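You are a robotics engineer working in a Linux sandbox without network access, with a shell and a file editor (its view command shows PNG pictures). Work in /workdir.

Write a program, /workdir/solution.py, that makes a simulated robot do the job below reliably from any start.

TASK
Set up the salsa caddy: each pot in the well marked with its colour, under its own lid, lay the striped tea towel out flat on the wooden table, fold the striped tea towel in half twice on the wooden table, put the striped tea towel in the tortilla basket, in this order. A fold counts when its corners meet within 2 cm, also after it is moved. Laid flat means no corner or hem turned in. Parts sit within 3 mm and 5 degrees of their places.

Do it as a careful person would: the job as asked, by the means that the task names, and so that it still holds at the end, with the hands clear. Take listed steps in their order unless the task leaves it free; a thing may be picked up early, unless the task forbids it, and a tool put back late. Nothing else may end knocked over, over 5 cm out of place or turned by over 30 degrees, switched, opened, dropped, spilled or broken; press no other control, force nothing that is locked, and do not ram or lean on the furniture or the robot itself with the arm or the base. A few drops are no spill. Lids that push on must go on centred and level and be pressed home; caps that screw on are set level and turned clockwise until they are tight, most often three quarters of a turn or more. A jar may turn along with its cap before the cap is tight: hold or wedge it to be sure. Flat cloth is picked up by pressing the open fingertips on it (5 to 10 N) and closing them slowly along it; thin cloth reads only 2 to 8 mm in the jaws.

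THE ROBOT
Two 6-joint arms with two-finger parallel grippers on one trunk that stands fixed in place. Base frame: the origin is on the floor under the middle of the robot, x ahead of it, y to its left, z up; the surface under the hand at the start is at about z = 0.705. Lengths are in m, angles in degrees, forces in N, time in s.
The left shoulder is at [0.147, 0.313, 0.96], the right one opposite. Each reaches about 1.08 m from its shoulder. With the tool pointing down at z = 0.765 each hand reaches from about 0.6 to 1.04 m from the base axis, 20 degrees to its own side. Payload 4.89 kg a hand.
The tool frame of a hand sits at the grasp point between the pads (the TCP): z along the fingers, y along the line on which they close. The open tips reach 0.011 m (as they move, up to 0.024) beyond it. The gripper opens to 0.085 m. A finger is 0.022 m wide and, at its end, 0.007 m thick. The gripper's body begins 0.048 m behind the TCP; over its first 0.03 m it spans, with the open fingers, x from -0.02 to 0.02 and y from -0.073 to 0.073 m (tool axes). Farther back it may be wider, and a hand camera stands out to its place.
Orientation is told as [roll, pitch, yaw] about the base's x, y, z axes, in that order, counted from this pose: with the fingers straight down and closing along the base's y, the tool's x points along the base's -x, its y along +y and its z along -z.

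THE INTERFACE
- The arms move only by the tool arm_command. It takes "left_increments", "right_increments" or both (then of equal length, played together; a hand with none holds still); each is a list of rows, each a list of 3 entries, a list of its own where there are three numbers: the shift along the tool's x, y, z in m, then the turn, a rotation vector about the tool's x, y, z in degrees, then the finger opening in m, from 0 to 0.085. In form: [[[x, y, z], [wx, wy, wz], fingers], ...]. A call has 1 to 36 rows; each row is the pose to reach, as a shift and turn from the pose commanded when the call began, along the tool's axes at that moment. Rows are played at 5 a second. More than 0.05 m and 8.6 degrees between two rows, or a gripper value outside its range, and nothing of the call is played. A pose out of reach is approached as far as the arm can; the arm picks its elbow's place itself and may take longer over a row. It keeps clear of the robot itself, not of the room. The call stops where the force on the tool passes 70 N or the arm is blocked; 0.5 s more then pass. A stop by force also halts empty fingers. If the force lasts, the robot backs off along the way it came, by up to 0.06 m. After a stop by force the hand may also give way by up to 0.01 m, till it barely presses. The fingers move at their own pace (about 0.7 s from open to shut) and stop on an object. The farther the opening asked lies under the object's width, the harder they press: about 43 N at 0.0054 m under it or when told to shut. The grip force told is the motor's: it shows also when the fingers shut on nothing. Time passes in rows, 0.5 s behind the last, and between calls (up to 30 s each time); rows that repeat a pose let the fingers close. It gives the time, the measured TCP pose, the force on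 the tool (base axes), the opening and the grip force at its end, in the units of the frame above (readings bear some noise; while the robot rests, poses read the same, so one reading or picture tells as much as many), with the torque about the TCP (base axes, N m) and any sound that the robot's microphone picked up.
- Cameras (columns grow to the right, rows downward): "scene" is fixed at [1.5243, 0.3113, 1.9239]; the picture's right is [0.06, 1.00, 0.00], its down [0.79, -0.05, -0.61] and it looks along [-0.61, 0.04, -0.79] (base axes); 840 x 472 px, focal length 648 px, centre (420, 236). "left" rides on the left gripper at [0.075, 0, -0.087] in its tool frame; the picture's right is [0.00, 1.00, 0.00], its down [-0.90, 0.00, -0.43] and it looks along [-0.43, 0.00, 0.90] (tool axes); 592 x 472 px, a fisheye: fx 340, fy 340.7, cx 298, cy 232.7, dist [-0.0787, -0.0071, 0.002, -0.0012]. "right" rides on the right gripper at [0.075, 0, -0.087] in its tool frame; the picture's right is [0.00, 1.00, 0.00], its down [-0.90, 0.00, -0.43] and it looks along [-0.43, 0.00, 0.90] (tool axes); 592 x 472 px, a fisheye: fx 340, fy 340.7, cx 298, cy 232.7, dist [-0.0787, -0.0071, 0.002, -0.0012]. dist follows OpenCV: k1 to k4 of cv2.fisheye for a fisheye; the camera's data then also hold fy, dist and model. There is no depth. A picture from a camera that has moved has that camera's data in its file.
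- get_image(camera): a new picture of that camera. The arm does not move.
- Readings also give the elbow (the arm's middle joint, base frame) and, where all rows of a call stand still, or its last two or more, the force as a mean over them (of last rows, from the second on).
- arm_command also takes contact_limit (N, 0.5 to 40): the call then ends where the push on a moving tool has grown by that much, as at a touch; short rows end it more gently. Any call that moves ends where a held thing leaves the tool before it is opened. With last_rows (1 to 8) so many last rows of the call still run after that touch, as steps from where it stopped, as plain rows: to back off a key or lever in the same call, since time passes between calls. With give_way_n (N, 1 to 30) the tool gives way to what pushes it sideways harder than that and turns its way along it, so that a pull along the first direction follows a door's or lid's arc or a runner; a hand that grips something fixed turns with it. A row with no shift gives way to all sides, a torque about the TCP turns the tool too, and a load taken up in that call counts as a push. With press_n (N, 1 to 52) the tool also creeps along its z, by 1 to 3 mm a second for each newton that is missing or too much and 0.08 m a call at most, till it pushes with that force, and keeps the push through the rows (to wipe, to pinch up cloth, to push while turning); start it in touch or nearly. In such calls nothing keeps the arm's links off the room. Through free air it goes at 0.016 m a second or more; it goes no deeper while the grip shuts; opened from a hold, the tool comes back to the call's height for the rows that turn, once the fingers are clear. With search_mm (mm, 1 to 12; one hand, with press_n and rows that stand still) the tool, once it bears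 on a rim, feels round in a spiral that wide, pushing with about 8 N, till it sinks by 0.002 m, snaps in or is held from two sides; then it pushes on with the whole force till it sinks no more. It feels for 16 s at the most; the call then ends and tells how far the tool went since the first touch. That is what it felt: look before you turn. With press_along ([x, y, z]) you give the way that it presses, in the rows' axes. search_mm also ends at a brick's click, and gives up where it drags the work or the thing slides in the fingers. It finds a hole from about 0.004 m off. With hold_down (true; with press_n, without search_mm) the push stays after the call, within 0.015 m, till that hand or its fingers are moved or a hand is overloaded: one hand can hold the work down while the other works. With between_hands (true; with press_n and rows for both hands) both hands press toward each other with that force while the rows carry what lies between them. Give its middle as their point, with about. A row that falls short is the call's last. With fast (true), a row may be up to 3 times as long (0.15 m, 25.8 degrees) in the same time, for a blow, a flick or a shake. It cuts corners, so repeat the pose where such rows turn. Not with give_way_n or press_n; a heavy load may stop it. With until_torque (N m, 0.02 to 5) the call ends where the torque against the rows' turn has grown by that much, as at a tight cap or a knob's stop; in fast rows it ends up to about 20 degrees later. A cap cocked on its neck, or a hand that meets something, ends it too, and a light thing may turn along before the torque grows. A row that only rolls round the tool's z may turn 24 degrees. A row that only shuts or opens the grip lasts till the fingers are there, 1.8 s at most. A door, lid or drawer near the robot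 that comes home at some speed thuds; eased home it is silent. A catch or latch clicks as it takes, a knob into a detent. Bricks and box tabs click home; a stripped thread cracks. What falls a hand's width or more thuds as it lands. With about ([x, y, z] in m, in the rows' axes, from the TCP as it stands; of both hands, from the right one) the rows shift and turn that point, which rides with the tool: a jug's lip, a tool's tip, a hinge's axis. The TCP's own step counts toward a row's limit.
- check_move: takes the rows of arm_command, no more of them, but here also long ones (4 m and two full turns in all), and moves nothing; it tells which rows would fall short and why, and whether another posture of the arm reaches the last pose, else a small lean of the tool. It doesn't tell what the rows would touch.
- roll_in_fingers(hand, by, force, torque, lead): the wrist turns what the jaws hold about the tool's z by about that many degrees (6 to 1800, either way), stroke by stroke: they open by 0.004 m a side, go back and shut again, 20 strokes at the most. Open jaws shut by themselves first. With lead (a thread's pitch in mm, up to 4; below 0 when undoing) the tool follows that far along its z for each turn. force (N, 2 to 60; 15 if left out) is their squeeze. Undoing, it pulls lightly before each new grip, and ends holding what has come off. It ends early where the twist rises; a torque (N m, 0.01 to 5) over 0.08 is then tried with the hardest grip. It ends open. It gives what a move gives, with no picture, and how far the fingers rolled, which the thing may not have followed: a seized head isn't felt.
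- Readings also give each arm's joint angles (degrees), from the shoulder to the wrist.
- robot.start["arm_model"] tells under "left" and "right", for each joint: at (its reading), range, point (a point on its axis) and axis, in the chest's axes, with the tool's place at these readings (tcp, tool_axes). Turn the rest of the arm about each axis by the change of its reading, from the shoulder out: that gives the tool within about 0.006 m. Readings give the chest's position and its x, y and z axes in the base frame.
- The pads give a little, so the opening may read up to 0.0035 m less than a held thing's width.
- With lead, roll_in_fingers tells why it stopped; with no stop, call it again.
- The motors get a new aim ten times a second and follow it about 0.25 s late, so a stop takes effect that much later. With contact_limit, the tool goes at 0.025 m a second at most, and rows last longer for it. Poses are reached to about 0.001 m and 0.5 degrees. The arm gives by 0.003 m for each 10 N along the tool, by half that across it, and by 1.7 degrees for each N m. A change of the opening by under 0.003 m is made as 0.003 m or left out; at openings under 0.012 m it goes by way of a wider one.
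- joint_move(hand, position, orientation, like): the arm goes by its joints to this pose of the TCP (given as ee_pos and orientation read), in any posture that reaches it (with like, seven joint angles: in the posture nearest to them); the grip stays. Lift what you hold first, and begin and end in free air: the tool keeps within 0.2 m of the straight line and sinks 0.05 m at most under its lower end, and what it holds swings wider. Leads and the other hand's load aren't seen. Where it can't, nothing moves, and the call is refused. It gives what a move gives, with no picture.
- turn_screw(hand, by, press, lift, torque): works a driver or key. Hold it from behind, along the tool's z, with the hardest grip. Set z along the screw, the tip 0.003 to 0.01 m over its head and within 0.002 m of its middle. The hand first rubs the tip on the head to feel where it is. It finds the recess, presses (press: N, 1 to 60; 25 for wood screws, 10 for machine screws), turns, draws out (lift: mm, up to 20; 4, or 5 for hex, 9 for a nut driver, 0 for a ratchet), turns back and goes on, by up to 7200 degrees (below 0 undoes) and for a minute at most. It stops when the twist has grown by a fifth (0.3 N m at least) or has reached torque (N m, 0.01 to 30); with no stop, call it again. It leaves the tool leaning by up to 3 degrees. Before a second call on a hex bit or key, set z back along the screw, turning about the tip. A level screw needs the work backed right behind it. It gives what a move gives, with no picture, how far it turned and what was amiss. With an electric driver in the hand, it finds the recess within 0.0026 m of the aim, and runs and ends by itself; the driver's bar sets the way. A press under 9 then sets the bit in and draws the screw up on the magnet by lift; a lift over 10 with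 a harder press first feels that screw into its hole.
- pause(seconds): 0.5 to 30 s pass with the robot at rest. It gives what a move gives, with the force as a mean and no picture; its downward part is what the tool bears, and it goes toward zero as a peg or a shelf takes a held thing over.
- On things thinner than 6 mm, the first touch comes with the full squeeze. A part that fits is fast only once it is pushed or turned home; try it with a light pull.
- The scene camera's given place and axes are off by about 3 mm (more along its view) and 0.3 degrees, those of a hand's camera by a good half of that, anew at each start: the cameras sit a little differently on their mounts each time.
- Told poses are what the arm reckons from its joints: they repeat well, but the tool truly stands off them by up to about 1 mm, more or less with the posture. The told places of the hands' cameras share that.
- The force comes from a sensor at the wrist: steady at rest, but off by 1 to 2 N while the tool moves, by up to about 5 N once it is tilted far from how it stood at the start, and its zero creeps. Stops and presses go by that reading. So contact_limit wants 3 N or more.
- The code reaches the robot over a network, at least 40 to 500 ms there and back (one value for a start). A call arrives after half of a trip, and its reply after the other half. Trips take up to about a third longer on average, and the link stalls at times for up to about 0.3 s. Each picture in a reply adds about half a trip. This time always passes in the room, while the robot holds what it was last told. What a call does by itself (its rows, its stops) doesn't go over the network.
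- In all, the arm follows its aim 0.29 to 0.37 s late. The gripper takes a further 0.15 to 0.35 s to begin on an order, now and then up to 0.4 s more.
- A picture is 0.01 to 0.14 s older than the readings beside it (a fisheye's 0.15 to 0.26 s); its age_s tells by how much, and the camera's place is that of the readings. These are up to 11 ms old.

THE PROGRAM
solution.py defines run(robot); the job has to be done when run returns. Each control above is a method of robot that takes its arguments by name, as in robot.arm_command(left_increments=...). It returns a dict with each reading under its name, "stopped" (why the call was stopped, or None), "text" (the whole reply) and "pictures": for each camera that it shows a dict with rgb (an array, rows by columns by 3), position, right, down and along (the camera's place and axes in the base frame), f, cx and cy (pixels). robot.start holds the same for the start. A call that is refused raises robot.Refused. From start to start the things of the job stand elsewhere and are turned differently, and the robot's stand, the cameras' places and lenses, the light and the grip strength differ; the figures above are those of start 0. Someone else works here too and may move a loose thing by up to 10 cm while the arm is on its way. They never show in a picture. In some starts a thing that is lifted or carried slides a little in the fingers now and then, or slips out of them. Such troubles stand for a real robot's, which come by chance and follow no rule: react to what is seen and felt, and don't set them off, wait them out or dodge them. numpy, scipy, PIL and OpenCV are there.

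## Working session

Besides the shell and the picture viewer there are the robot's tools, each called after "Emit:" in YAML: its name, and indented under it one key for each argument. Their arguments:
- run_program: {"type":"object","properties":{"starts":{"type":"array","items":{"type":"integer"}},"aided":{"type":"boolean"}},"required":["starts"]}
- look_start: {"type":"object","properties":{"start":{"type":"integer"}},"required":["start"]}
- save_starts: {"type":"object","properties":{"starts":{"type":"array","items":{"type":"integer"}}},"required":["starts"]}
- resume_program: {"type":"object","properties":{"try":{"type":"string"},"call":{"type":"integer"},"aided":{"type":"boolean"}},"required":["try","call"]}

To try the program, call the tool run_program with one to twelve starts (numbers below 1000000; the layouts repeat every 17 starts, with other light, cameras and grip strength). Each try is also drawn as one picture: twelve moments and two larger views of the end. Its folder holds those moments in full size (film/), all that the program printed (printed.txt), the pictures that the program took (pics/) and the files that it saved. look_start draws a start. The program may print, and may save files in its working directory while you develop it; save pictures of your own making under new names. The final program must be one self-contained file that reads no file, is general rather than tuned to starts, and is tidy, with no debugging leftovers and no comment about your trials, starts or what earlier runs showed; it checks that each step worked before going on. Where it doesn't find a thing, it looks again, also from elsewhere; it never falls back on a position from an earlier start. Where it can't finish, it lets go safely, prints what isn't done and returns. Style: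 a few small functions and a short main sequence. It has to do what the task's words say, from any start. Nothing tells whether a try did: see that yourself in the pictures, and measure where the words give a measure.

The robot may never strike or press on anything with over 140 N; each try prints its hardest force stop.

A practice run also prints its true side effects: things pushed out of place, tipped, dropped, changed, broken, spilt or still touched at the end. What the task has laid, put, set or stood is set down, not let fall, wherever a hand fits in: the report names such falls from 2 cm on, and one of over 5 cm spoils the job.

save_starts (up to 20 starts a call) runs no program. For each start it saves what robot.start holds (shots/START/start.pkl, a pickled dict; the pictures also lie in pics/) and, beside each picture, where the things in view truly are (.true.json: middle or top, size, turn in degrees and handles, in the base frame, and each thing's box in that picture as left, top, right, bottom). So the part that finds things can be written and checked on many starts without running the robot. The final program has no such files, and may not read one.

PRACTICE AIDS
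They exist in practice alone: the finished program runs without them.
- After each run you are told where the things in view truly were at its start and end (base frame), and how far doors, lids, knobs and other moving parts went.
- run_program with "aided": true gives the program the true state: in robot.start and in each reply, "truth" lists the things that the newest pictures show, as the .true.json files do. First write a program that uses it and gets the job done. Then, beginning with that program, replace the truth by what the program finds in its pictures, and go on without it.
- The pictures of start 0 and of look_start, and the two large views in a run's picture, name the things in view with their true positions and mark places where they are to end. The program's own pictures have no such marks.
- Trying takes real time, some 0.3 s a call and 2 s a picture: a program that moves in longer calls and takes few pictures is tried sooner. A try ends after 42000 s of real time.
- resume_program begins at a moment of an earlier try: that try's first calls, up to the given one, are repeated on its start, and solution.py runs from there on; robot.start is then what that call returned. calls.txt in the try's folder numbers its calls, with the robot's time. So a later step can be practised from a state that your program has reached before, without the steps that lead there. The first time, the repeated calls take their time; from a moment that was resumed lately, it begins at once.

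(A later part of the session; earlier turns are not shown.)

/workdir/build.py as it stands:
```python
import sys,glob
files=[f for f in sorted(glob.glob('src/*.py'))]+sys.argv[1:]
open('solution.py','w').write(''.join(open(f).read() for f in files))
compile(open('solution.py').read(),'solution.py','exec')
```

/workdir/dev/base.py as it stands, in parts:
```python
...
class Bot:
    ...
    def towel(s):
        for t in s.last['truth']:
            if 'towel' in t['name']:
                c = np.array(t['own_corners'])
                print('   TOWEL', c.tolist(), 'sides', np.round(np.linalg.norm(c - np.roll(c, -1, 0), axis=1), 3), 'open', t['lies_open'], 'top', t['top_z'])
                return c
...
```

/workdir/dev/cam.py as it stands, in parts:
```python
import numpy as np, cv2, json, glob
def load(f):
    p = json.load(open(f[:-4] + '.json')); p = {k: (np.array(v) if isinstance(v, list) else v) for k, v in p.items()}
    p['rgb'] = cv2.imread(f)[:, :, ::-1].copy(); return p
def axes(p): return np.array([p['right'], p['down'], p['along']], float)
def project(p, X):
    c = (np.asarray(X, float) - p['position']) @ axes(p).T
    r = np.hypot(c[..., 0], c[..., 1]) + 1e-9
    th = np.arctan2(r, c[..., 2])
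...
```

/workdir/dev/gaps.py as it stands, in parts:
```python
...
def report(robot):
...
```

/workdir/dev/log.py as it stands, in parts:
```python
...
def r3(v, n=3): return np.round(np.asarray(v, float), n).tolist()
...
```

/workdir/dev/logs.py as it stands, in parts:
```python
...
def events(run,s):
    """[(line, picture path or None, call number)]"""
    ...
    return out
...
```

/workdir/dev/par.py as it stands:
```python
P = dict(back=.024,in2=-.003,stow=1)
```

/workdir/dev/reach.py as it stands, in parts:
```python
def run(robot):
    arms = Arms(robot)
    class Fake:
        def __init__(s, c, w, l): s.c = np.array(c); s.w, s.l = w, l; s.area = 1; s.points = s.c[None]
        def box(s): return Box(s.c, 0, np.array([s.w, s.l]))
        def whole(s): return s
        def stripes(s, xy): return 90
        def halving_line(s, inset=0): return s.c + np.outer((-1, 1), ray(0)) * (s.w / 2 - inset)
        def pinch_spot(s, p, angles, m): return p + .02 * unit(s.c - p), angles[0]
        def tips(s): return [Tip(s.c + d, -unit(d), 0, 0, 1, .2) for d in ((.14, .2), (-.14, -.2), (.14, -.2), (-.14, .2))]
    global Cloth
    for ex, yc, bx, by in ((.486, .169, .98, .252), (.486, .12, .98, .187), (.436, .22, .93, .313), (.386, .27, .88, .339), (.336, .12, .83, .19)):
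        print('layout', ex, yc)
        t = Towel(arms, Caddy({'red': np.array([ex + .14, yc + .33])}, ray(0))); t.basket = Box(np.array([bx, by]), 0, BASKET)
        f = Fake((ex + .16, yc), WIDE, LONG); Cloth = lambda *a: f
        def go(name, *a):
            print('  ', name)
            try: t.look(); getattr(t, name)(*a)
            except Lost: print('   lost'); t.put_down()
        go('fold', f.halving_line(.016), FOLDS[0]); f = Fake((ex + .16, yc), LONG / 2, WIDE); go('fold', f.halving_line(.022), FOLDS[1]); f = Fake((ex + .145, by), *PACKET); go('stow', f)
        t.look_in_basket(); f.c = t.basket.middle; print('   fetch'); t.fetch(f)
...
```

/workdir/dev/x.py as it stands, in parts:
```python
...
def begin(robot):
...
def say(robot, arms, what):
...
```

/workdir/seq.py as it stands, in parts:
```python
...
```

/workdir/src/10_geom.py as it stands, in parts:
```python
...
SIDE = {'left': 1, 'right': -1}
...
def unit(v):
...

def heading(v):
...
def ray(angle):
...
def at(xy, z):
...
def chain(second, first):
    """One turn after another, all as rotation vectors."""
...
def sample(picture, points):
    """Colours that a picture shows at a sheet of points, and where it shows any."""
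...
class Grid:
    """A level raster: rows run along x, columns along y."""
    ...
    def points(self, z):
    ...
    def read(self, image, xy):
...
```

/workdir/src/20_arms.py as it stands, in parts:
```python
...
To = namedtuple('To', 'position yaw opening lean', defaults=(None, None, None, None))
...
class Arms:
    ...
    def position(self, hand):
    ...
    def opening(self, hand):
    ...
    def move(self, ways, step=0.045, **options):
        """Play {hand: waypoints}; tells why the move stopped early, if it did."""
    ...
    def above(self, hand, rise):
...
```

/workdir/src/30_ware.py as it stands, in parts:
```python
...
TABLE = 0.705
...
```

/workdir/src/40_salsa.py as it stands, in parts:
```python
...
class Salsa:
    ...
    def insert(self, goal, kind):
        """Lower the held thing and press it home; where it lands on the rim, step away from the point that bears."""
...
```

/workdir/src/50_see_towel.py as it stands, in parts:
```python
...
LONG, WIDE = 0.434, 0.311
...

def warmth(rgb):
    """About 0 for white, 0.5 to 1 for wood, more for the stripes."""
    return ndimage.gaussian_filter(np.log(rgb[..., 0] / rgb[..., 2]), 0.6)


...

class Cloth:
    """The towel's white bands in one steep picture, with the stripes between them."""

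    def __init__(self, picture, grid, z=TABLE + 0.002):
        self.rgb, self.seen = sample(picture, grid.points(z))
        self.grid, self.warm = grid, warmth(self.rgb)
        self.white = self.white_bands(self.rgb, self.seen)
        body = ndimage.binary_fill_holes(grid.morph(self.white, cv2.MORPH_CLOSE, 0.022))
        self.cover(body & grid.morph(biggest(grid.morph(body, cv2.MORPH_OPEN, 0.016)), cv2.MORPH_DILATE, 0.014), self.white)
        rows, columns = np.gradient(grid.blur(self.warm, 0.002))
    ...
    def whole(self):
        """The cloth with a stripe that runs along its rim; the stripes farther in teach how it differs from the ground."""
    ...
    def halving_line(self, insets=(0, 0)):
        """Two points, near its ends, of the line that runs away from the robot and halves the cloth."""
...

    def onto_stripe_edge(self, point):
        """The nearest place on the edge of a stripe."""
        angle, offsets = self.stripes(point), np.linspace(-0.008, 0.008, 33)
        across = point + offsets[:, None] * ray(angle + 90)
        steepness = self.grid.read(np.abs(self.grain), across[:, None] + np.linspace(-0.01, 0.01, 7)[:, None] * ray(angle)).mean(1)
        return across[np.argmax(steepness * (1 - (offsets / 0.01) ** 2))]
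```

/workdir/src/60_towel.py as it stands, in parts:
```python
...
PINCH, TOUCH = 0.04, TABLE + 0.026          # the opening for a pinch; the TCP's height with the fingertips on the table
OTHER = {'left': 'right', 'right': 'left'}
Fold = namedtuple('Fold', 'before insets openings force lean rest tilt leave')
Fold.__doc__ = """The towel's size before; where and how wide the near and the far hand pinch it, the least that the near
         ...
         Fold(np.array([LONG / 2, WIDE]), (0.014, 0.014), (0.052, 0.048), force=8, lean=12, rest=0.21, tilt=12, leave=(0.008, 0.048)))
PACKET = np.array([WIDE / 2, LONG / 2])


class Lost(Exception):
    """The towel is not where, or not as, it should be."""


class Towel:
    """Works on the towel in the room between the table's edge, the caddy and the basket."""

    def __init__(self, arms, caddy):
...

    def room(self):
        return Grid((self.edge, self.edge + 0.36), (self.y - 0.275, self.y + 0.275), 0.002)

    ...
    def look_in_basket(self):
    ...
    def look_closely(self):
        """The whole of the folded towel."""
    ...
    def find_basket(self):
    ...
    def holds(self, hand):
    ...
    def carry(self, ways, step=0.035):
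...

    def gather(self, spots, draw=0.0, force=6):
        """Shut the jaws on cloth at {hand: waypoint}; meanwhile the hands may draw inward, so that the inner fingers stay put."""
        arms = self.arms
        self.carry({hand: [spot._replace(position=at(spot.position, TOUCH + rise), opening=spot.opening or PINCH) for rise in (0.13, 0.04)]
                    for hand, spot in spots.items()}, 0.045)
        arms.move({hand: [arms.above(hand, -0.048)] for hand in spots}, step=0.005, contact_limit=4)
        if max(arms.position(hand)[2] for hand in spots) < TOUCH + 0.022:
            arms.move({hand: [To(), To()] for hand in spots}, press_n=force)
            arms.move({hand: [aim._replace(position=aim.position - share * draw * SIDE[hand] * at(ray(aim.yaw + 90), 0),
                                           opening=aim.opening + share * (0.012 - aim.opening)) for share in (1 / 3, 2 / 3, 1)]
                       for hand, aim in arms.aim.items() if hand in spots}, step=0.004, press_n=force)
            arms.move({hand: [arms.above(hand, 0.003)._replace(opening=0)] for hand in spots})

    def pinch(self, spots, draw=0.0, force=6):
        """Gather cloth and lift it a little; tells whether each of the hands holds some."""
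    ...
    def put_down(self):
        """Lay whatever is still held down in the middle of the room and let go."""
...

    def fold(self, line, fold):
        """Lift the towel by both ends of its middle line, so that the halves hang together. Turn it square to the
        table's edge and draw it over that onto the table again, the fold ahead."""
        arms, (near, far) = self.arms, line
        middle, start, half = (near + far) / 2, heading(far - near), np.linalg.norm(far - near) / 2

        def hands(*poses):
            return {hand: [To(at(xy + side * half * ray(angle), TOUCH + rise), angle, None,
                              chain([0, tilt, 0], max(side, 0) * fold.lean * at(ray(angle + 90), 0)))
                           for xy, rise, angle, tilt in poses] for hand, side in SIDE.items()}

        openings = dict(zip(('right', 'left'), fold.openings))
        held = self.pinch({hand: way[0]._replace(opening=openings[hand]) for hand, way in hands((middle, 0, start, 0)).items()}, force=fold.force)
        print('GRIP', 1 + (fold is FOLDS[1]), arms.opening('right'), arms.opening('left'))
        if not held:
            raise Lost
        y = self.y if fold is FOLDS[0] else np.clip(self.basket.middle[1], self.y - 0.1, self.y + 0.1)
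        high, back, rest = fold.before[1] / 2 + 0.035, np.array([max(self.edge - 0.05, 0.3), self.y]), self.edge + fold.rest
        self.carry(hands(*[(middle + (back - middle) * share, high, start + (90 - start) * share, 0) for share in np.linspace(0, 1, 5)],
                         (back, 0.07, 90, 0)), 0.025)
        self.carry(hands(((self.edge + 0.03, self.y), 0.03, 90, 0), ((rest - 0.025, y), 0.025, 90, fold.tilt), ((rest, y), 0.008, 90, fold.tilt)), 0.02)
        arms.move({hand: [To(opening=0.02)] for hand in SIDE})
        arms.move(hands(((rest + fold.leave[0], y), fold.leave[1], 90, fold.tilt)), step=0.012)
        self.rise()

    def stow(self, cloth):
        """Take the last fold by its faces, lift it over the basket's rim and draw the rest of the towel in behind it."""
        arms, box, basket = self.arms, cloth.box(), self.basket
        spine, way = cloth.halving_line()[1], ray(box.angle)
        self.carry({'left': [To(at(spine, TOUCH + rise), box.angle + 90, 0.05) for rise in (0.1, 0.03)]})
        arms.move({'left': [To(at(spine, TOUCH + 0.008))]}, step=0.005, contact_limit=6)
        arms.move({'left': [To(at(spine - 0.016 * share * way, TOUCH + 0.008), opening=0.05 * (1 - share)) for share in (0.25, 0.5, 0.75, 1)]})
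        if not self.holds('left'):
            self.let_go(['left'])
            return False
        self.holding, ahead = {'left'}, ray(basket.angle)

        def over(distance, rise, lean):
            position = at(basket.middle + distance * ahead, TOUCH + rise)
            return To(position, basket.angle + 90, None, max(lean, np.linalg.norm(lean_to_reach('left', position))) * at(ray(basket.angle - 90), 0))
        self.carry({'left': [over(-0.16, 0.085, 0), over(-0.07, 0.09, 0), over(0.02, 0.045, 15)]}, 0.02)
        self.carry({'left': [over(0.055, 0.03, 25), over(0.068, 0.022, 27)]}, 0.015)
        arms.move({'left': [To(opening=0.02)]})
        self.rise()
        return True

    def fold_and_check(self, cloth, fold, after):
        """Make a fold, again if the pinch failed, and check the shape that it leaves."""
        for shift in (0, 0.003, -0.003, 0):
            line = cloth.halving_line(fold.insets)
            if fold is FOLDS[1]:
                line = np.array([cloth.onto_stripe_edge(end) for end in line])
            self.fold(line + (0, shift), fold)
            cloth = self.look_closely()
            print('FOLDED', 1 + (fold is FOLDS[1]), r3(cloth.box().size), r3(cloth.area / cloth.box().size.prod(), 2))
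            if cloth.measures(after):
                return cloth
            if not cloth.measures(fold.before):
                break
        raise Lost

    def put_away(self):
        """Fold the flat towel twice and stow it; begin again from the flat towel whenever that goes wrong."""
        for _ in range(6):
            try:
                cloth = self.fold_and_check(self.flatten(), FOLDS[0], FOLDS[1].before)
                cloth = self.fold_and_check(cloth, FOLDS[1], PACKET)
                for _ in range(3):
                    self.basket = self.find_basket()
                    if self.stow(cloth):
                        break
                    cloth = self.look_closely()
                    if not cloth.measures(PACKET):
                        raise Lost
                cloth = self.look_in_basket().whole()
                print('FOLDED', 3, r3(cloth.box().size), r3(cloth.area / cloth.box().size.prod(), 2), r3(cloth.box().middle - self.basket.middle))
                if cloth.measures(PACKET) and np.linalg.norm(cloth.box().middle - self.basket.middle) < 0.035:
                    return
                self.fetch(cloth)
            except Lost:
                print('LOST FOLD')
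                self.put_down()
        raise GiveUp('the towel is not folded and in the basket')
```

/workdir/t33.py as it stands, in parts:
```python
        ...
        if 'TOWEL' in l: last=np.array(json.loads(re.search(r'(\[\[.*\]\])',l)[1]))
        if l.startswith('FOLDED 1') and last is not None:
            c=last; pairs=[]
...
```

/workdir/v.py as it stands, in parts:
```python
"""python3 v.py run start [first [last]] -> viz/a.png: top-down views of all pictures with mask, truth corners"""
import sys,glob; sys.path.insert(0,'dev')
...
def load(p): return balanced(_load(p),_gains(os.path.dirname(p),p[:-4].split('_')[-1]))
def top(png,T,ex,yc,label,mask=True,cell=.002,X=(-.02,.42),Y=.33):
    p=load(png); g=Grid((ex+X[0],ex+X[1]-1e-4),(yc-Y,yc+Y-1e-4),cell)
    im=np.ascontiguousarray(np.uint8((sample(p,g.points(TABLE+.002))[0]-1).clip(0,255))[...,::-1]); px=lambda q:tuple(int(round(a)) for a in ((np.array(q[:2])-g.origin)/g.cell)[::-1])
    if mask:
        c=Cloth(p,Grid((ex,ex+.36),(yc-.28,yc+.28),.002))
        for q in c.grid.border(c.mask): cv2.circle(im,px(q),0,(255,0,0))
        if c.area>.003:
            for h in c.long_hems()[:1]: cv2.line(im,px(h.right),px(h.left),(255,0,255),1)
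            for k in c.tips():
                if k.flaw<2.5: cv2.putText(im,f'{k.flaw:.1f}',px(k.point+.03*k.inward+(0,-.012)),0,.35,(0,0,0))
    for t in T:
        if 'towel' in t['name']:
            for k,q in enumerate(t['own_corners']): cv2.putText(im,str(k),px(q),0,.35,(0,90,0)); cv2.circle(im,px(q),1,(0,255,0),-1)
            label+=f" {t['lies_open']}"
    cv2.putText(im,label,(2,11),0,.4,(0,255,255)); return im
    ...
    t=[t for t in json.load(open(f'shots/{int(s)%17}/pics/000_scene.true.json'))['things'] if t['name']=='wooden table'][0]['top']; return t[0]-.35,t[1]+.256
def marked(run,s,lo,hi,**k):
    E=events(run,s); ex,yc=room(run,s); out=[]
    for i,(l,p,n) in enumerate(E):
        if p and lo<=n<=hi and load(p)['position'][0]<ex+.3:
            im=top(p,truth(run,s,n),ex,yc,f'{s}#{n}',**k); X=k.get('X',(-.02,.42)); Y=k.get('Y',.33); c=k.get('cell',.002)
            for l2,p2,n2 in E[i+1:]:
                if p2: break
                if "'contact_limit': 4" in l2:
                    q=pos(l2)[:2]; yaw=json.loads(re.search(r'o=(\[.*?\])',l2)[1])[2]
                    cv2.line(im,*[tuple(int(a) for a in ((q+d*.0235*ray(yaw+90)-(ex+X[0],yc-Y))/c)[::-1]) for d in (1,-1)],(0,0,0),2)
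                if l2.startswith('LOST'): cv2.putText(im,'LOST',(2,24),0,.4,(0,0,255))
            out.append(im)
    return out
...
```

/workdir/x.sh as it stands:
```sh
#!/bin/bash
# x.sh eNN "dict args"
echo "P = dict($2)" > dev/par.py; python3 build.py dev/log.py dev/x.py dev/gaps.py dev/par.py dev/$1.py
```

```bash
cd /workdir; python3 - <<'E'
import re
p='src/50_see_towel.py'; s=open(p).read()
i=s.index('    def onto_stripe_edge(self, point):')
s=s[:i]+'''    def white_side(self):
        """The way from the stripe's edge that halves the towel into the white beside it."""
        box = self.box()
        along, across = [ray(box.angle), ray(box.angle + 90)] @ (self.grid.xy[self.white & self.mask] - box.middle).T
        offsets = across[along > 0] - np.percentile(across[along > 0], (0.5, 99.5)).mean()
        return ray(box.angle + 90) * np.sign(offsets[np.abs(offsets) < 0.024].mean())
'''
s=s.replace('''class Cloth:
''','''def find_step(picture, point, way, width):
    """The sharpest edge about a point that crosses a direction, rather one that leads into the white."""
    offsets = np.arange(-0.016, 0.016, 0.0005)
    xy = point + offsets[:, None, None] * way + np.linspace(-width, width, 17)[:, None] * ray(heading(way) + 90)
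    whiteness = np.log(sample(picture, np.dstack([xy, np.full(xy.shape[:2], TABLE + 0.002)]))[0][..., 2] + 30)
    steps = whiteness[6:] - whiteness[:-6]
    score = ndimage.gaussian_filter(np.maximum(steps, -0.5 * steps).mean(1), 1.5)
    print('   STEP', r3(offsets[3 + score.argmax()], 4), r3(score.max(), 2))
    if score.max() < 0.12:
        raise Lost
    return point + offsets[3 + score.argmax()] * way


class Cloth:
''')
s=s.replace('''

def warmth(rgb):''','''

class Lost(Exception):
    """The towel is not where, or not as, it should be."""


def warmth(rgb):''')
open(p,'w').write(s)

p='src/60_towel.py'; s=open(p).read()
s=s.replace('''class Lost(Exception):
    """The towel is not where, or not as, it should be."""


''','')
i,j=s.index("Fold = namedtuple"),s.index("PACKET = ")
s=s[:i]+'''Fold = namedtuple('Fold', 'before opening lean rest tilt leave')
Fold.__doc__ = """The towel's size before; the far hand's opening and its lean away from the near one; how far from the
table's edge the hands set the fold down, and how tilted; where they then go, ahead and up."""
FOLDS = (Fold(np.array([WIDE, LONG]), opening=PINCH, lean=0, rest=0.245, tilt=0, leave=(0.035, 0.008)),
         Fold(np.array([LONG / 2, WIDE]), opening=0.048, lean=12, rest=0.21, tilt=12, leave=(0.008, 0.048)))
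'''+s[j:]
s=s.replace('''    def gather(self, spots, draw=0.0, force=6):
        """Shut the jaws on cloth at {hand: waypoint}; meanwhile the hands may draw inward, so that the inner fingers stay put."""
        arms = self.arms
        self.carry({hand: [spot._replace(position=at(spot.position, TOUCH + rise), opening=spot.opening or PINCH) for rise in (0.13, 0.04)]
                    for hand, spot in spots.items()}, 0.045)
''','''    def hover(self, spots):
        """Bring the hands to just above {hand: waypoint}; those that come from afar come from higher up."""
        afar = any(np.linalg.norm(self.arms.position(hand)[:2] - spot.position[:2]) > 0.05 for hand, spot in spots.items())
        self.carry({hand: [spot._replace(position=at(spot.position, TOUCH + rise), opening=spot.opening or PINCH)
                           for rise in (0.13, 0.04)[not afar:]] for hand, spot in spots.items()}, 0.045)

    def gather(self, spots, draw=0.0, force=6):
        """Shut the jaws on cloth at {hand: waypoint}; meanwhile the hands may draw inward, so that the inner fingers stay put."""
        arms = self.arms
        self.hover(spots)
''')
i,j=s.index("    def fold(self, line, fold):"),s.index("        y = self.y if fold is FOLDS[0]")
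s=s[:i]+'''    def bare_hem(self, cloth):
        """A pinch takes only the upper of two hems. So draw the upper one back from the middle and smooth it out again;
        gives the places on the lower one and on the first fold at which to lift the towel."""
        arms, (hem, spine), white = self.arms, cloth.halving_line((0, 0.014)), cloth.white_side()
        way, yaw = unit(spine - hem), heading(spine - hem)

        def middle_of_hem(inset):
            picture = arms.picture('right')
            return find_step(picture, find_step(picture, hem, way, 0.02) + inset * way, white, 0.004) - inset * way

        self.hover({'right': To(hem + 0.018 * way, yaw, 0.032),
                    'left': To(spine, yaw, FOLDS[1].opening, FOLDS[1].lean * at(ray(yaw + 90), 0))})
        spine, hem = find_step(arms.picture('left'), spine - 0.01 * way, white, 0.005) + 0.01 * way, middle_of_hem(0.016)
        self.gather({'right': To(hem + 0.018 * way, yaw, 0.032)}, force=5)
        print('TOP', arms.opening('right'), r3(hem, 4), r3(spine, 4))
        if not self.holds('right'):
            raise Lost
        arms.move({'right': [arms.above('right', 0.008), To(at(hem + 0.042 * way, TOUCH + 0.012))]}, step=0.005)
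        hem = middle_of_hem(0.007)
        print('BOTTOM', r3(hem, 4))
        arms.move({'right': [To(at(hem + 0.042 * way, TOUCH + rise)) for rise in (0.012, 0.005)]}, step=0.005)
        arms.move({'right': [To(), To()]}, press_n=5)
        arms.move({'right': [To(opening=opening) for opening in (0.01, 0.023, 0.036, 0.036)]}, press_n=5)
        arms.move({'right': [arms.above('right', 0.035)]})
        return hem - 0.003 * way, spine

    def fold(self, line, fold):
        """Lift the towel by both ends of its middle line, so that the halves hang together. Turn it square to the
        table's edge and draw it over that onto the table again, the fold ahead."""
        arms, (near, far) = self.arms, line
        middle, start, half = (near + far) / 2, heading(far - near), np.linalg.norm(far - near) / 2

        def hands(*poses):
            return {hand: [To(at(xy + side * half * ray(angle), TOUCH + rise), angle, None,
                              chain([0, tilt, 0], max(side, 0) * fold.lean * at(ray(angle + 90), 0)))
                           for xy, rise, angle, tilt in poses] for hand, side in SIDE.items()}

        openings = {'right': PINCH, 'left': fold.opening}
        for shift in (0, 0.003, 0.006):
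            spots = hands((middle + shift * ray(start), 0, start, 0))
            held = self.pinch({hand: spots[hand][0]._replace(opening=openings[hand]) for hand in SIDE if hand not in self.holding})
            print('GRIP', 1 + (fold is FOLDS[1]), arms.opening('right'), arms.opening('left'))
            if held:
                break
        else:
            raise Lost
'''+s[j:]
s=s.replace("over(0.02, 0.045, 15)]}, 0.02)","over(0.005, 0.05, 15)]}, 0.02)").replace("[over(0.055, 0.03, 25), over(0.068, 0.022, 27)]","[over(0.035, 0.03, 25), over(0.048, 0.022, 27)]")
i,j=s.index("        for shift in (0, 0.003, -0.003, 0):"),s.index("            cloth = self.look_closely()\n            print('FOLDED', 1")
s=s[:i]+'''        for _ in range(3):
            try:
                self.fold(cloth.halving_line((0.016, 0.016)) if fold is FOLDS[0] else self.bare_hem(cloth), fold)
            except Lost:
                print('LOST IN FOLD')
                self.put_down()
'''+s[j:]
open(p,'w').write(s)
E
cat dev/e45.py; cat > t34.py <<'E'
import sys; sys.argv=['v']
src=open('v.py').read(); exec(src[:src.index('def top(')]); exec(src[src.index('def room('):src.index('def marked(')])
print=print_; r3=lambda v,n=3: np.round(v,n).tolist()
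for n in (111,114):
    p=load(f'runs/073_start39/pics/{n}_right.png'); way=ray(-1)
    rim=find_step(p,np.array([.386,.1205]),way,.02)
    for sgn in (1,-1): print(n,rim,find_step(p,rim+.007*way,sgn*ray(89),.004))
for s in range(62,74):
    E=events('049',s); ex,yc=room('049',s); out=[]
    for i,(l,p,n) in enumerate(E):
        if p and any(e[0].startswith('FOLDED 1') for e in E[i+1:i+3]):
            c=Cloth(load(p),Grid((ex,ex+.36),(yc-.28,yc+.28),.002)).whole(); w=c.white_side(); h,sp=c.halving_line((0,.024))
            print=lambda *a:0; e=find_step(load(p),sp,w,.005); print=print_
            out.append((int(np.sign(w[1])),round(1000*(e-sp)@w,1)))
    print(s,out)
E
python3 t34.py
```

```text
def run(robot):
    robot, arms, t = begin(robot); report(robot)
    global FOLDS
    FOLDS = (FOLDS[0], FOLDS[1]._replace(**P.get('fold', {})))
    cloth = Cloth(arms.picture('left'), t.room()).whole()
    line = np.array([cloth.onto_stripe_edge(end) for end in cloth.halving_line(FOLDS[1].insets)]) + (0, P.get('dy', 0))
    carry = t.carry
    def told(*a, **k):
        carry(*a, **k)
        if t.holding:
            say(robot, arms, 'carried')
            if P.get('short'): arms.picture('right'); raise TimeUp
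    t.carry = told
    gather = t.gather
    def seen(*a, **k):
        gather(*a, **{**k, **P.get('gather', {})}); say(robot, arms, f'{P} gathered'); arms.picture('right'); arms.picture('left')
    t.gather = seen
    try: t.fold(line, FOLDS[1])
    except TimeUp: return
    cloth = t.look_closely(); say(robot, arms, f'{r3(cloth.box().size)}')
    if P.get('stow'):
        t.basket = t.find_basket(); t.stow(cloth); cloth = t.look_in_basket().whole(); say(robot, arms, f'{r3(cloth.box().size)}')
   STEP -0.007 0.6200000047683716
   STEP 0.001 0.4099999964237213
111 [0.37900107 0.12062217] [0.38601745 0.12149985]
   STEP -0.001 0.8199999928474426
111 [0.37900107 0.12062217] [0.38601745 0.12149985]
   STEP -0.009 0.6399999856948853
   STEP 0.014 0.47999998927116394
114 [0.37700137 0.12065707] [0.38424464 0.13453277]
   STEP -0.0005 0.7799999713897705
114 [0.37700137 0.12065707] [0.38400903 0.12103483]
62 [(1, np.float64(-2.0)), (-1, np.float64(-1.0))]
63 []
64 [(-1, np.float64(-1.0)), (-1, np.float64(-1.0))]
65 [(-1, np.float64(0.5)), (1, np.float64(-0.5))]
66 [(1, np.float64(-0.5))]
67 [(-1, np.float64(0.0))]
68 [(-1, np.float64(0.5)), (1, np.float64(-2.0))]
69 [(-1, np.float64(-0.5))]
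70 [(-1, np.float64(-0.5)), (1, np.float64(-0.5))]
71 [(-1, np.float64(-0.5)), (1, np.float64(-0.5)), (1, np.float64(-2.5))]
72 [(-1, np.float64(-0.5))]
73 [(-1, np.float64(-0.5)), (1, np.float64(0.0)), (1, np.float64(-0.5))]
```

```bash
cd /workdir; cat > t35.py <<'E'
import sys; sys.argv=['v']
src=open('v.py').read(); exec(src[:src.index('def top(')])
ims=[]
for f,n in (('098_left',7),('114_right',14)):
    p=load(f'runs/073_start39/pics/{f}.png'); g=Grid((.36,.45),(-.06,.30),.0004)
    im=np.ascontiguousarray(np.uint8((sample(p,g.points(TABLE+.002))[0]-1).clip(0,255))[...,::-1]); px=lambda q:tuple(int(round(a)) for a in ((np.array(q[:2])-g.origin)/g.cell)[::-1])
    C=[[0.385,-0.037],[0.383,-0.033],[0.387,0.281],[0.39,0.278]] if n==7 else [[0.384,-0.034],[0.381,-0.018],[0.381,0.261],[0.39,0.276]]
    for q in C: cv2.circle(im,px(q),2,(0,255,0),-1)
    for x in (.378,.386): cv2.line(im,px((x,.09)),px((x,.1)),(255,0,0))
    ims.append(im)
cv2.imwrite('viz/a.png',np.vstack(ims))
E
python3 t35.py
```

```text
(no output)
```

View /workdir/viz/a.png

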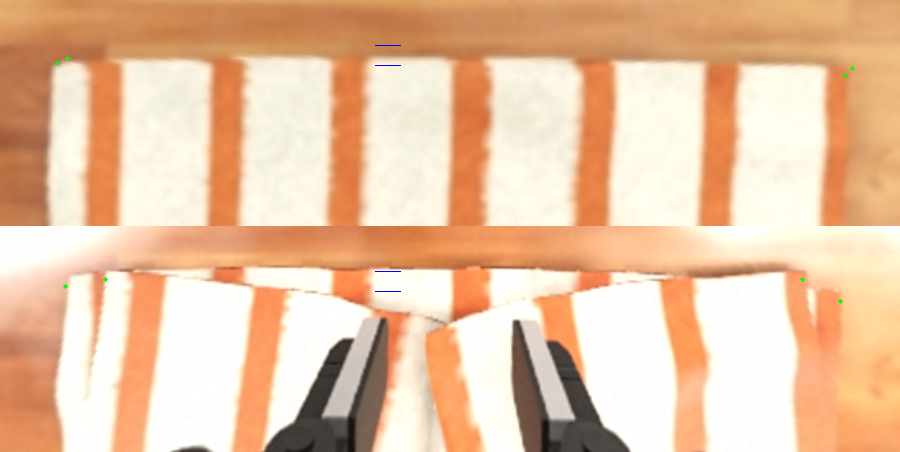

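```bash
cd /workdir; python3 - <<'E'
p='src/60_towel.py'; s=open(p).read()
s=s.replace("To(hem + 0.018 * way, yaw, 0.032)","To(hem + 0.02 * way, yaw, 0.032)")
s=s.replace("To(at(hem + 0.042 * way, TOUCH + 0.012))]}","To(at(hem + 0.046 * way, TOUCH + 0.012))]}").replace("To(at(hem + 0.042 * way, TOUCH + rise))","To(at(hem + 0.048 * way, TOUCH + rise))")
s=s.replace("return hem - 0.003 * way, spine","return hem, spine")
open(p,'w').write(s)
E
cat > dev/e54.py <<'E'
def run(robot):
    robot, arms, t = begin(robot); report(robot)
    cloth = Cloth(arms.picture('left'), t.room()).whole()
    gather = t.gather
    def seen(*a, **k): gather(*a, **k); say(robot, arms, 'gathered')
    t.gather = seen
    t.fold(t.bare_hem(cloth), FOLDS[1])
    cloth = t.look_closely(); say(robot, arms, f'{r3(cloth.box().size)}')
    if P.get('stow'):
        t.basket = t.find_basket(); t.stow(cloth); cloth = t.look_in_basket().whole(); say(robot, arms, f'{r3(cloth.box().size)} {r3(cloth.box().middle - t.basket.middle)}')
E
sed -i 's/from the table/from the table/' src/60_towel.py; python3 - <<'E'
import re
s=open('/workdir/dev/reach.py').read()
s=s.replace("go('fold', f.halving_line(.022), FOLDS[1])","go('fold', t.bare_hem(f), FOLDS[1])").replace("        def whole(s): return s\n","        def whole(s): return s\n        def white_side(s): return ray(90)\n").replace("(s.w / 2 - inset)","(s.w / 2 - np.array(inset))[..., None]").replace("    global Cloth\n","    global Cloth, find_step\n    find_step = lambda picture, point, *a: point\n")
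open('/workdir/dev/reach.py','w').write(s)
E
python3 build.py dev/reach.py && python3 mock.py 0 | grep -v GRIP | grep -v TOP | grep -v BOTTOM | tail -32; ./x.sh e54 "stow=1"
```

```text
layout 0.486 0.169
   fold
   fold
   stow
   fetch
layout 0.486 0.12
   fold
   fold
   stow
   fetch
layout 0.436 0.22
   fold
   fold
   stow
   fetch
layout 0.386 0.27
   fold
   fold
   stow
   fetch
layout 0.336 0.12
   fold
   fold
   stow
   fetch
ok, t 513
```

Emit:
resume_program:
  try: "036_start39"
  call: 74
  aided: true

```text
start 39: the program ran to its end; ended at 226 s after 41 calls; force stops 0; side effects: none; picture: runs/074_start39/film.png
truly, at the start (base frame, m): salsa pot middle [0.668, 0.537, 0.738], turned 88.0 degrees; salsa lid middle [0.574, 0.394, 0.726], turned -50.0 degrees; salsa pot middle [0.686, 0.415, 0.738], turned -78.0 degrees; salsa lid middle [0.568, 0.658, 0.726], turned 167.0 degrees; salsa pot middle [0.668, 0.665, 0.736], turned 127.0 degrees; salsa lid middle [0.57, 0.539, 0.728], turned -133.0 degrees; striped tea towel middle [0.519, 0.18, 0.73], its own corners [[0.504, 0.141, 0.706], [0.494, 0.3, 0.706], [0.535, 0.242, 0.706], [0.531, 0.019, 0.706]], 22% lying open; wooden table top [0.686, -0.136, 0.705], turned 0.0 degrees; tortilla basket top [0.79, 0.19, 0.709], turned -87.0 degrees; salsa caddy middle [0.467, 0.52, 0.717], turned -90.0 degrees; salsa pot board middle [0.635, 0.531, 0.709], turned -87.0 degrees; coffee mill crank middle [0.69, -0.337, 0.903], turned to 0.0 degrees (shut 0.0, open 360.0); tortilla basket middle [0.79, 0.19, 0.725], turned -87.0 degrees
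truly, at the end (base frame, m): salsa pot middle [0.668, 0.537, 0.738], turned 88.0 degrees; salsa lid middle [0.574, 0.394, 0.726], turned -50.0 degrees; salsa pot middle [0.686, 0.415, 0.738], turned -78.0 degrees; salsa lid middle [0.568, 0.658, 0.726], turned 167.0 degrees; salsa pot middle [0.668, 0.665, 0.736], turned 127.0 degrees; salsa lid middle [0.57, 0.539, 0.728], turned -133.0 degrees; striped tea towel middle [0.831, 0.185, 0.713], its own corners [[0.757, 0.084, 0.712], [0.756, 0.088, 0.71], [0.766, 0.076, 0.716], [0.755, 0.079, 0.713]], 26% lying open; wooden table top [0.686, -0.136, 0.705], turned 0.0 degrees; tortilla basket top [0.824, 0.185, 0.709], turned -90.0 degrees; tortilla basket middle [0.824, 0.185, 0.725], turned -90.0 degrees; coffee mill crank middle [0.69, -0.337, 0.903], turned to 0.0 degrees (shut 0.0, open 360.0); teal gym shorts middle [0.47, -0.283, 0.74], its own corners (two of the hem, then the upper outer ends) [[0.519, -0.294, 0.706], [0.514, -0.177, 0.706], [0.403, -0.164, 0.71], [0.38, -0.312, 0.707]], the middle of its top edge [0.449, -0.206, 0.706], 18% lying open; coffee mill middle [0.69, -0.27, 0.788], turned -90.0 degrees; coffee mill drawer middle [0.668, -0.27, 0.737], slid to 0.0 (shut 0.0, open 0.075); mug middle [0.644, -0.431, 0.751], turned 150.0 degrees; coffee dripper middle [0.907, -0.228, 0.864], turned 170.0 degrees
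truly, parts that move: coffee mill crank turns from 0 (shut) to 360 (open) degrees: 0 at the start, 0 to 0 on the way, 0 at the end; coffee mill drawer slides from 0 (shut) to 75 (open) mm: 0 at the start, 0 to 0 on the way, 0 at the end
#9 gathered w 0.048 0.0029 z [1, 3, 4, 1] 10:[-5,12,2] 32:[8,7,-3]
#20 gathered w 0.0035 0.0029 z [1, 3, 4, 2] 10:[-3,21,2] 32:[8,16,-2]
#30 [0.163, 0.225] w 0.0851 0.0851 z [3, 1, 8, 4] 10:[-1,3,-2] 20:[-4,0,5] 21:[-3,-3,7] 30:[-1,-4,1] 31:[0,-7,3] 32:[3,-4,-4]
#41 [0.162, 0.222] [-0.0, 0.0] w 0.0851 0.0851 z [7, 5, 11, 8] 10:[-1,4,-2] 20:[9,-8,4] 21:[10,-12,6] 30:[-2,-5,1] 31:[-1,-9,3] 32:[-11,3,-3]
```

```bash
cd /workdir; grep -n -E "STEP|TOP|BOTTOM|GRIP" runs/074_start39/log.txt; sed -n '/^#29/,$p' runs/074_start39/log.txt | cut -c1-150; echo; sed -n '/^#32/,$p' runs/073_start39/log.txt | cut -c1-150
```

```text
6:   STEP 0.001 0.76
8:   STEP -0.006 0.59
9:   STEP -0.004 0.77
17:TOP 0.0029 [0.3783, 0.1232] [0.5877, 0.1159]
22:   STEP 0.0015 0.59
23:   STEP 0.002 0.72
24:BOTTOM [0.3798, 0.1212]
48:GRIP 2 0.0029 0.0035
#29 t=204/335 l [0.4999,0.1902,1.0042] o=[0.0,0.2,0.1] F=[0.5,-0.1,0.2] w=0.0851 g=0.0  
#29 t=204/335 r [0.4588,-0.3001,1.0799] o=[-0.1,0.1,0.0] F=[0.5,-0.3,0.1] w=0.0851 g=0.1  
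#30 PIC left
#31 t=206/344 l [0.7606,0.189,1.0492] o=[0.1,0.3,0.1] F=[0.1,0.6,0.1] w=0.0851 g=0.2  
#31 t=206/344 r [0.4587,-0.3001,1.08] o=[-0.1,0.1,0.1] F=[-0.3,0.0,0.6] w=0.0851 g=0.1  
#32 PIC left
#33 t=210/355 l [0.5612,0.1881,0.7604] o=[0.3,0.0,88.9] F=[0.7,0.3,-0.4] w=0.0499 g=0.0  
#34 t=212/361 l [0.5613,0.188,0.7384] o=[0.2,0.0,88.9] F=[0.3,0.5,0.6] w=0.0499 g=0.0 {'contact_limit': 6} 
#35 t=214/371 l [0.5465,0.1886,0.7409] o=[0.1,0.0,88.8] F=[1.7,-0.2,5.4] w=0.0019 g=34.1  
   TOWEL [[0.405,0.089,0.708],[0.404,0.092,0.706],[0.407,0.088,0.712],[0.403,0.085,0.709]] open 0.26 top 0.724
#36 t=218/418 l [0.8403,0.1837,0.7796] o=[-15.1,0.1,89.9] F=[0.0,-0.4,-0.1] w=0.0016 g=34.1  
   TOWEL [[0.725,0.077,0.712],[0.724,0.081,0.71],[0.734,0.07,0.716],[0.724,0.072,0.713]] open 0.23 top 0.76
#37 t=220/438 l [0.8831,0.1836,0.7512] o=[-26.8,-0.1,89.9] F=[0.0,-0.4,0.3] w=0.0016 g=33.5  
   TOWEL [[0.757,0.084,0.712],[0.756,0.088,0.71],[0.765,0.076,0.716],[0.755,0.079,0.713]] open 0.25 top 0.734
#38 t=221/451 l [0.883,0.1838,0.7512] o=[-26.8,-0.1,89.9] F=[0.4,-0.3,0.1] w=0.0195 g=0.0  
   TOWEL [[0.757,0.084,0.712],[0.756,0.088,0.71],[0.766,0.076,0.716],[0.755,0.079,0.713]] open 0.26 top 0.728
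#39 t=222/455 l [0.8838,0.1836,0.8408] o=[-26.8,-0.1,89.9] F=[1.1,-0.4,-0.7] w=0.0195 g=0.0  
#40 t=226/462 l [0.8456,0.1826,1.003] o=[0.2,0.1,-0.1] F=[0.1,0.6,-0.7] w=0.0851 g=0.1  
#40 t=226/462 r [0.4593,-0.3001,1.0797] o=[-0.1,0.1,0.0] F=[0.1,-0.1,0.0] w=0.0851 g=0.0  
#41 PIC left

#32 PIC left
#33 t=208/299 l [0.7602,0.1886,1.0491] o=[0.3,0.1,0.0] F=[0.3,-0.2,-0.3] w=0.0848 g=0.2  
#33 t=208/299 r [0.4614,-0.2992,1.0805] o=[-0.4,0.1,0.1] F=[0.2,0.4,0.4] w=0.0848 g=0.1  
#34 PIC left
#35 t=212/308 l [0.5592,0.186,0.7598] o=[0.2,-0.1,89.4] F=[0.4,0.5,0.3] w=0.0499 g=0.0  
#36 t=214/312 l [0.5595,0.186,0.7383] o=[0.2,-0.1,89.4] F=[-0.2,0.3,0.3] w=0.0499 g=0.2 {'contact_limit': 6} 
#37 t=215/323 l [0.5443,0.1866,0.7402] o=[0.0,0.0,89.4] F=[1.6,0.6,3.3] w=0.0029 g=33.9  
   TOWEL [[0.405,0.086,0.707],[0.404,0.092,0.706],[0.403,0.087,0.712],[0.404,0.081,0.708]] open 0.25 top 0.726
#38 t=220/365 l [0.8556,0.1825,0.7744] o=[-15.0,0.0,91.6] F=[0.2,-0.1,-0.5] w=0.0026 g=33.2  
   TOWEL [[0.739,0.073,0.712],[0.74,0.077,0.71],[0.739,0.072,0.716],[0.738,0.069,0.713]] open 0.23 top 0.757
#39 PIC right
#40 t=222/386 l [0.904,0.1836,0.7518] o=[-26.7,-0.4,91.6] F=[0.4,0.0,0.2] w=0.0026 g=33.8  
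   TOWEL [[0.784,0.08,0.712],[0.785,0.084,0.71],[0.783,0.079,0.716],[0.783,0.076,0.713]] open 0.24 top 0.738
#41 PIC right
#42 t=224/399 l [0.9038,0.1837,0.7517] o=[-26.7,-0.4,91.6] F=[0.5,-0.5,0.2] w=0.0195 g=0.0  
   TOWEL [[0.784,0.08,0.712],[0.784,0.084,0.71],[0.783,0.079,0.716],[0.783,0.076,0.713]] open 0.26 top 0.738
#43 t=225/401 l [0.9047,0.1833,0.8406] o=[-26.6,-0.4,91.6] F=[0.7,-0.6,-0.6] w=0.0195 g=0.0  
#44 t=228/406 l [0.8464,0.1815,1.0033] o=[0.4,0.1,-0.1] F=[0.7,0.3,-0.9] w=0.0848 g=0.1  
#44 t=228/406 r [0.4622,-0.299,1.0806] o=[-0.3,0.1,0.1] F=[0.8,-0.1,0.2] w=0.0848 g=0.1  
#45 PIC left
```

```bash
cd /workdir; python3 seq.py 049 69 72 66 65; python3 - <<'E'
import sys; sys.path.insert(0,'dev')
from logs import *
E=events('049',69); k=[i for i,e in enumerate(E) if e[0].startswith('LOST')]
print([ (E[i][0], [e[2] for e in E[i-3:i] if e[2]][-1:]) for i in k])
i=k[-2]
for e in E[k[-3]:i+2]: print(e[0][:200])
E
```

```text
69 | #19 0.18 u23.4 open .34 | #47 0.57 u16.7 open .44 | #72 0.53 u13.5 open .44 | #97 0.61 u14.9 hem1.0 .34 | #111 0.99 u1.0 F [5,3,317,317,318,316] F [19,3,25,7,24,9] F [13,5,21,7,19,9] | #167 0.34 u18.6 open LOST | #191 0.23 u22.2 open LOST | #212 0.21 u22.5 open LOST | #236 0.23 u22.0 open LOST | #260 0.23 u21.8 open LOST | #284 0.28 u20.4 open
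72 | #19 0.21 u22.6 open .37 | #44 0.53 u15.0 hem1.0 .34 | #58 0.76 u11.9 hem1.0 .34 | #72 0.77 u11.7 hem1.0 .34 | #86 0.79 u10.7 hem1.0 .34 | #100 0.78 u10.6 hem-1.0 .34 | #114 0.97 u1.9 hem1.0 .34 | #128 0.99 u0.8 F [3,6,315,317,319,313] F [5,10,314,302,306,310] LOST FOLD | #159 0.47 u15.0 open LOST | #183 0.2 u22.9 open LOST | #207 0.21 u22.5 open LOST | #231 0.25 u21.2 open LOST | #255 0.2 u22.6 open LOST | #279 0.22 u22.7 open .39
66 | #19 0.21 u22.5 open .44 | #44 0.51 u14.0 hem1.0 .33 | #58 0.88 u6.4 hem1.0 .34 | #72 0.87 u7.8 hem1.0 .35 | #86 0.82 u6.8 hem1.0 .37 | #100 0.84 u8.4 hem-1.0 .34 | #114 0.99 u0.9 F [8,8,317,316,323,310] F [8,18,307,288,295,300] F [7,12,298,284,290,292] LOST FOLD | #157 0.47 u15.2 open LOST | #181 0.21 u22.3 open LOST | #205 0.2 u22.7 open .36 | #230 0.48 u17.8 hem1.0 .36 | #244 0.75 u7.4 hem-1.0 .28 | #258 0.86 u5.1 stroke1 | #263 0.89 u5.4 hem1.0 LOST | #275 0.3 u20.0 open LOST
65 | #19 0.22 u21.9 open .44 | #44 0.59 u17.2 hem1.0 .34 | #58 0.87 u6.1 hem1.0 .33 | #72 0.99 u0.7 F [2,2,316,317,316,317] F [2,19,309,293,292,310] F [14,56,38,33,19,26] LOST FOLD | #118 0.29 u20.5 open .35 | #143 0.49 u14.6 open .44 | #168 0.57 u12.5 hem1.0 .32 | #182 0.75 u7.8 hem1.0 LOST | #194 0.38 u17.3 open .40 | #219 0.64 u12.5 hem1.0 .33 | #233 0.98 u0.7 F [2,2,316,316,315,317] F [18,7,292,313,298,307] F [46,4,267,308,270,305] F [47,3,51,19,54,18] LOST FOLD | #291 0.29 u20.3 open LOST | #315 0.19 u23.1 open
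[('LOST', [185]), ('LOST', [206]), ('LOST', [230]), ('LOST', [254]), ('LOST', [278])]
LOST
#231 t=504/4373 l [0.6005,0.5398,1.0801] o=[-0.1,-0.3,0.0] F=[0.3,-0.1,-0.7] w=0.0851 g=0.1
#232 t=509/4455 r [0.6416,-0.0498,0.7451] o=[0.1,0.2,-0.1] F=[0.5,-0.8,-0.3] w=0.002 g=41.8
   TOWEL [[0.656,0.067,0.706],[0.648,0.024,0.721],[0.628,0.109,0.706],[0.567,0.214,0.706]] open 0.24 top 0.761
#233 t=511/4467 r [0.6415,-0.0498,0.7448] o=[0.0,0.3,-0.2] F=[0.2,-0.7,-0.4] w=0.0399 g=0.0
   TOWEL [[0.656,0.067,0.706],[0.648,0.028,0.721],[0.628,0.109,0.706],[0.567,0.214,0.706]] open 0.23 top 0.758
#234 t=512/4476 r [0.6416,-0.0499,0.8352] o=[0.0,0.3,-0.2] F=[0.5,-0.3,-0.6] w=0.0399 g=0.1
   TOWEL [[0.656,0.067,0.706],[0.648,0.027,0.72],[0.628,0.109,0.706],[0.567,0.214,0.706]] open 0.23 top 0.758
#235 t=515/4484 l [0.6565,0.1199,1.1618] o=[-0.2,-0.1,0.1] F=[-0.5,0.5,-1.0] w=0.0851 g=0.1
#235 t=515/4484 r [0.6026,-0.3003,1.0795] o=[0.0,0.3,-0.1] F=[-0.1,-0.6,-0.6] w=0.0851 g=0.0
#236 PIC left
LOOK [0.23, 22.0] [4.5, 2.6, 4.2, 6.8] [0.146, 0.327]
DO open
#237 t=518/4497 l [0.6,0.5398,1.08] o=[-0.5,-0.2,0.1] F=[-0.1,0.6,-1.0] w=0.0851 g=0.1
#238 t=522/4507 r [0.578,0.0368,0.7703] o=[-0.3,0.0,-37.8] F=[0.2,-0.5,0.3] w=0.0399 g=0.1
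#239 t=524/4530 r [0.5788,0.0363,0.7362] o=[-0.1,0.0,-37.8] F=[0.5,-0.1,1.9] w=0.0403 g=0.2 {'contact_limit': 4} stopped in row 10 (right hand): the force on the tool changed by as much as was asked; 
   TOWEL [[0.655,0.066,0.706],[0.645,0.027,0.718],[0.628,0.109,0.706],[0.567,0.214,0.706]] open 0.23 top 0.753
#240 t=525/4542 r [0.579,0.0364,0.7349] o=[0.0,-0.1,-37.8] F=[0.6,-0.2,4.4] w=0.0403 g=0.3 {'press_n': 7}
   TOWEL [[0.655,0.066,0.706],[0.645,0.027,0.718],[0.629,0.109,0.706],[0.567,0.214,0.706]] open 0.23 top 0.753
#241 t=527/4564 r [0.579,0.0367,0.7356] o=[0.1,0.2,-37.7] F=[0.7,1.5,6.3] w=0.0119 g=2.4 {'press_n': 7}
   TOWEL [[0.655,0.057,0.706],[0.641,0.021,0.72],[0.631,0.104,0.706],[0.568,0.213,0.706]] open 0.23 top 0.754
#242 t=529/4585 r [0.5784,0.0361,0.7373] o=[-0.3,0.2,-37.6] F=[-0.6,-0.4,5.4] w=0.002 g=16.1
   TOWEL [[0.658,0.056,0.706],[0.644,0.02,0.72],[0.637,0.104,0.706],[0.568,0.213,0.706]] open 0.23 top 0.753
#243 t=530/4599 r [0.5787,0.0365,0.7651] o=[-0.3,0.2,-37.6] F=[0.0,0.1,-0.4] w=0.002 g=15.6
   TOWEL [[0.659,0.056,0.706],[0.646,0.02,0.717],[0.637,0.104,0.706],[0.568,0.213,0.706]] open 0.23 top 0.756
#244 t=534/4642 l [0.6004,0.5396,1.0798] o=[-0.3,-0.1,0.1] F=[-0.2,1.0,-0.9] w=0.0851 g=0.1
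#244 t=534/4642 r [0.5624,0.2517,1.2588] o=[19.4,-13.9,-2.6] F=[-1.4,-0.3,-1.5] w=0.002 g=16.1
   TOWEL [[0.586,0.26,0.987],[0.573,0.215,1.057],[0.56,0.235,1.014],[0.573,0.267,0.947]] open 0.12 top 1.251
#245 t=539/4694 r [0.7347,-0.0998,0.9516] o=[-0.1,0.0,-0.1] F=[0.1,-0.5,-0.2] w=0.002 g=15.7
   TOWEL [[0.734,-0.049,0.707],[0.751,-0.144,0.74],[0.718,-0.135,0.71],[0.664,-0.022,0.706]] open 0.16 top 0.936
#246 t=542/4741 l [0.661,0.2198,1.0269] o=[-0.3,-0.2,0.1] F=[0.0,0.9,-1.1] w=0.0851 g=0.1
   TOWEL [[0.734,-0.049,0.707],[0.748,-0.145,0.741],[0.708,-0.122,0.709],[0.664,-0.022,0.706]] open 0.16 top 0.936
#247 PIC left
   TOWEL [[0.734,-0.049,0.707],[0.748,-0.144,0.74],[0.708,-0.122,0.709],[0.664,-0.022,0.706]] open 0.16 top 0.936
#248 t=544/4779 r [0.7552,-0.1147,0.8825] o=[-0.1,0.0,-0.1] F=[0.5,-0.7,0.0] w=0.002 g=15.2
   TOWEL [[0.729,-0.058,0.709],[0.762,-0.153,0.706],[0.711,-0.123,0.706],[0.667,-0.02,0.706]] open 0.19 top 0.866
#249 t=546/4815 l [0.661,0.2198,1.0269] o=[-0.3,-0.1,0.1] F=[-0.1,0.8,-0.8] w=0.0851 g=0.1
#250 PIC left
#251 t=548/4857 r [0.7751,-0.1294,0.8117] o=[-0.1,0.0,-0.1] F=[-0.4,-0.2,0.0] w=0.002 g=15.9
   TOWEL [[0.731,-0.059,0.712],[0.761,-0.154,0.706],[0.712,-0.123,0.706],[0.667,-0.02,0.706]] open 0.21 top 0.796
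#252 t=549/4874 l [0.661,0.2188,1.0268] o=[-0.3,-0.1,0.1] F=[-0.9,0.9,-0.6] w=0.0851 g=0.1
   TOWEL [[0.73,-0.059,0.712],[0.761,-0.154,0.706],[0.712,-0.123,0.706],[0.667,-0.02,0.706]] open 0.21 top 0.796
#253 PIC left
#254 t=550/4921 r [0.7953,-0.1444,0.7426] o=[-0.1,0.0,-0.1] F=[0.5,-0.6,2.2] w=0.002 g=16.2
   TOWEL [[0.73,-0.058,0.714],[0.762,-0.156,0.706],[0.713,-0.123,0.706],[0.667,-0.02,0.706]] open 0.22 top 0.761
LOST
#255 t=554/4979 l [0.6022,0.5403,1.0798] o=[-0.1,-0.2,0.0] F=[-0.4,0.4,-1.0] w=0.0851 g=0.1
```

```bash
cd /workdir; tail -12 v.py; python3 v.py 049 69:160:260 72:150:260
```

```text
                if "'contact_limit': 4" in l2:
                    q=pos(l2)[:2]; yaw=json.loads(re.search(r'o=(\[.*?\])',l2)[1])[2]
                    cv2.line(im,*[tuple(int(a) for a in ((q+d*.0235*ray(yaw+90)-(ex+X[0],yc-Y))/c)[::-1]) for d in (1,-1)],(0,0,0),2)
                if l2.startswith('LOST'): cv2.putText(im,'LOST',(2,24),0,.4,(0,0,255))
            out.append(im)
    return out
if __name__=='__main__':
    run=sys.argv[1]; ims=[]
    for a in sys.argv[2:]:
        s,lo,hi=(list(map(int,a.split(':')))+[12,999][len(a.split(':'))-1:])[:3]
        ims+=marked(run,s,lo,hi,X=(-.02,.38),Y=.28)
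    sheet(ims,7)
```

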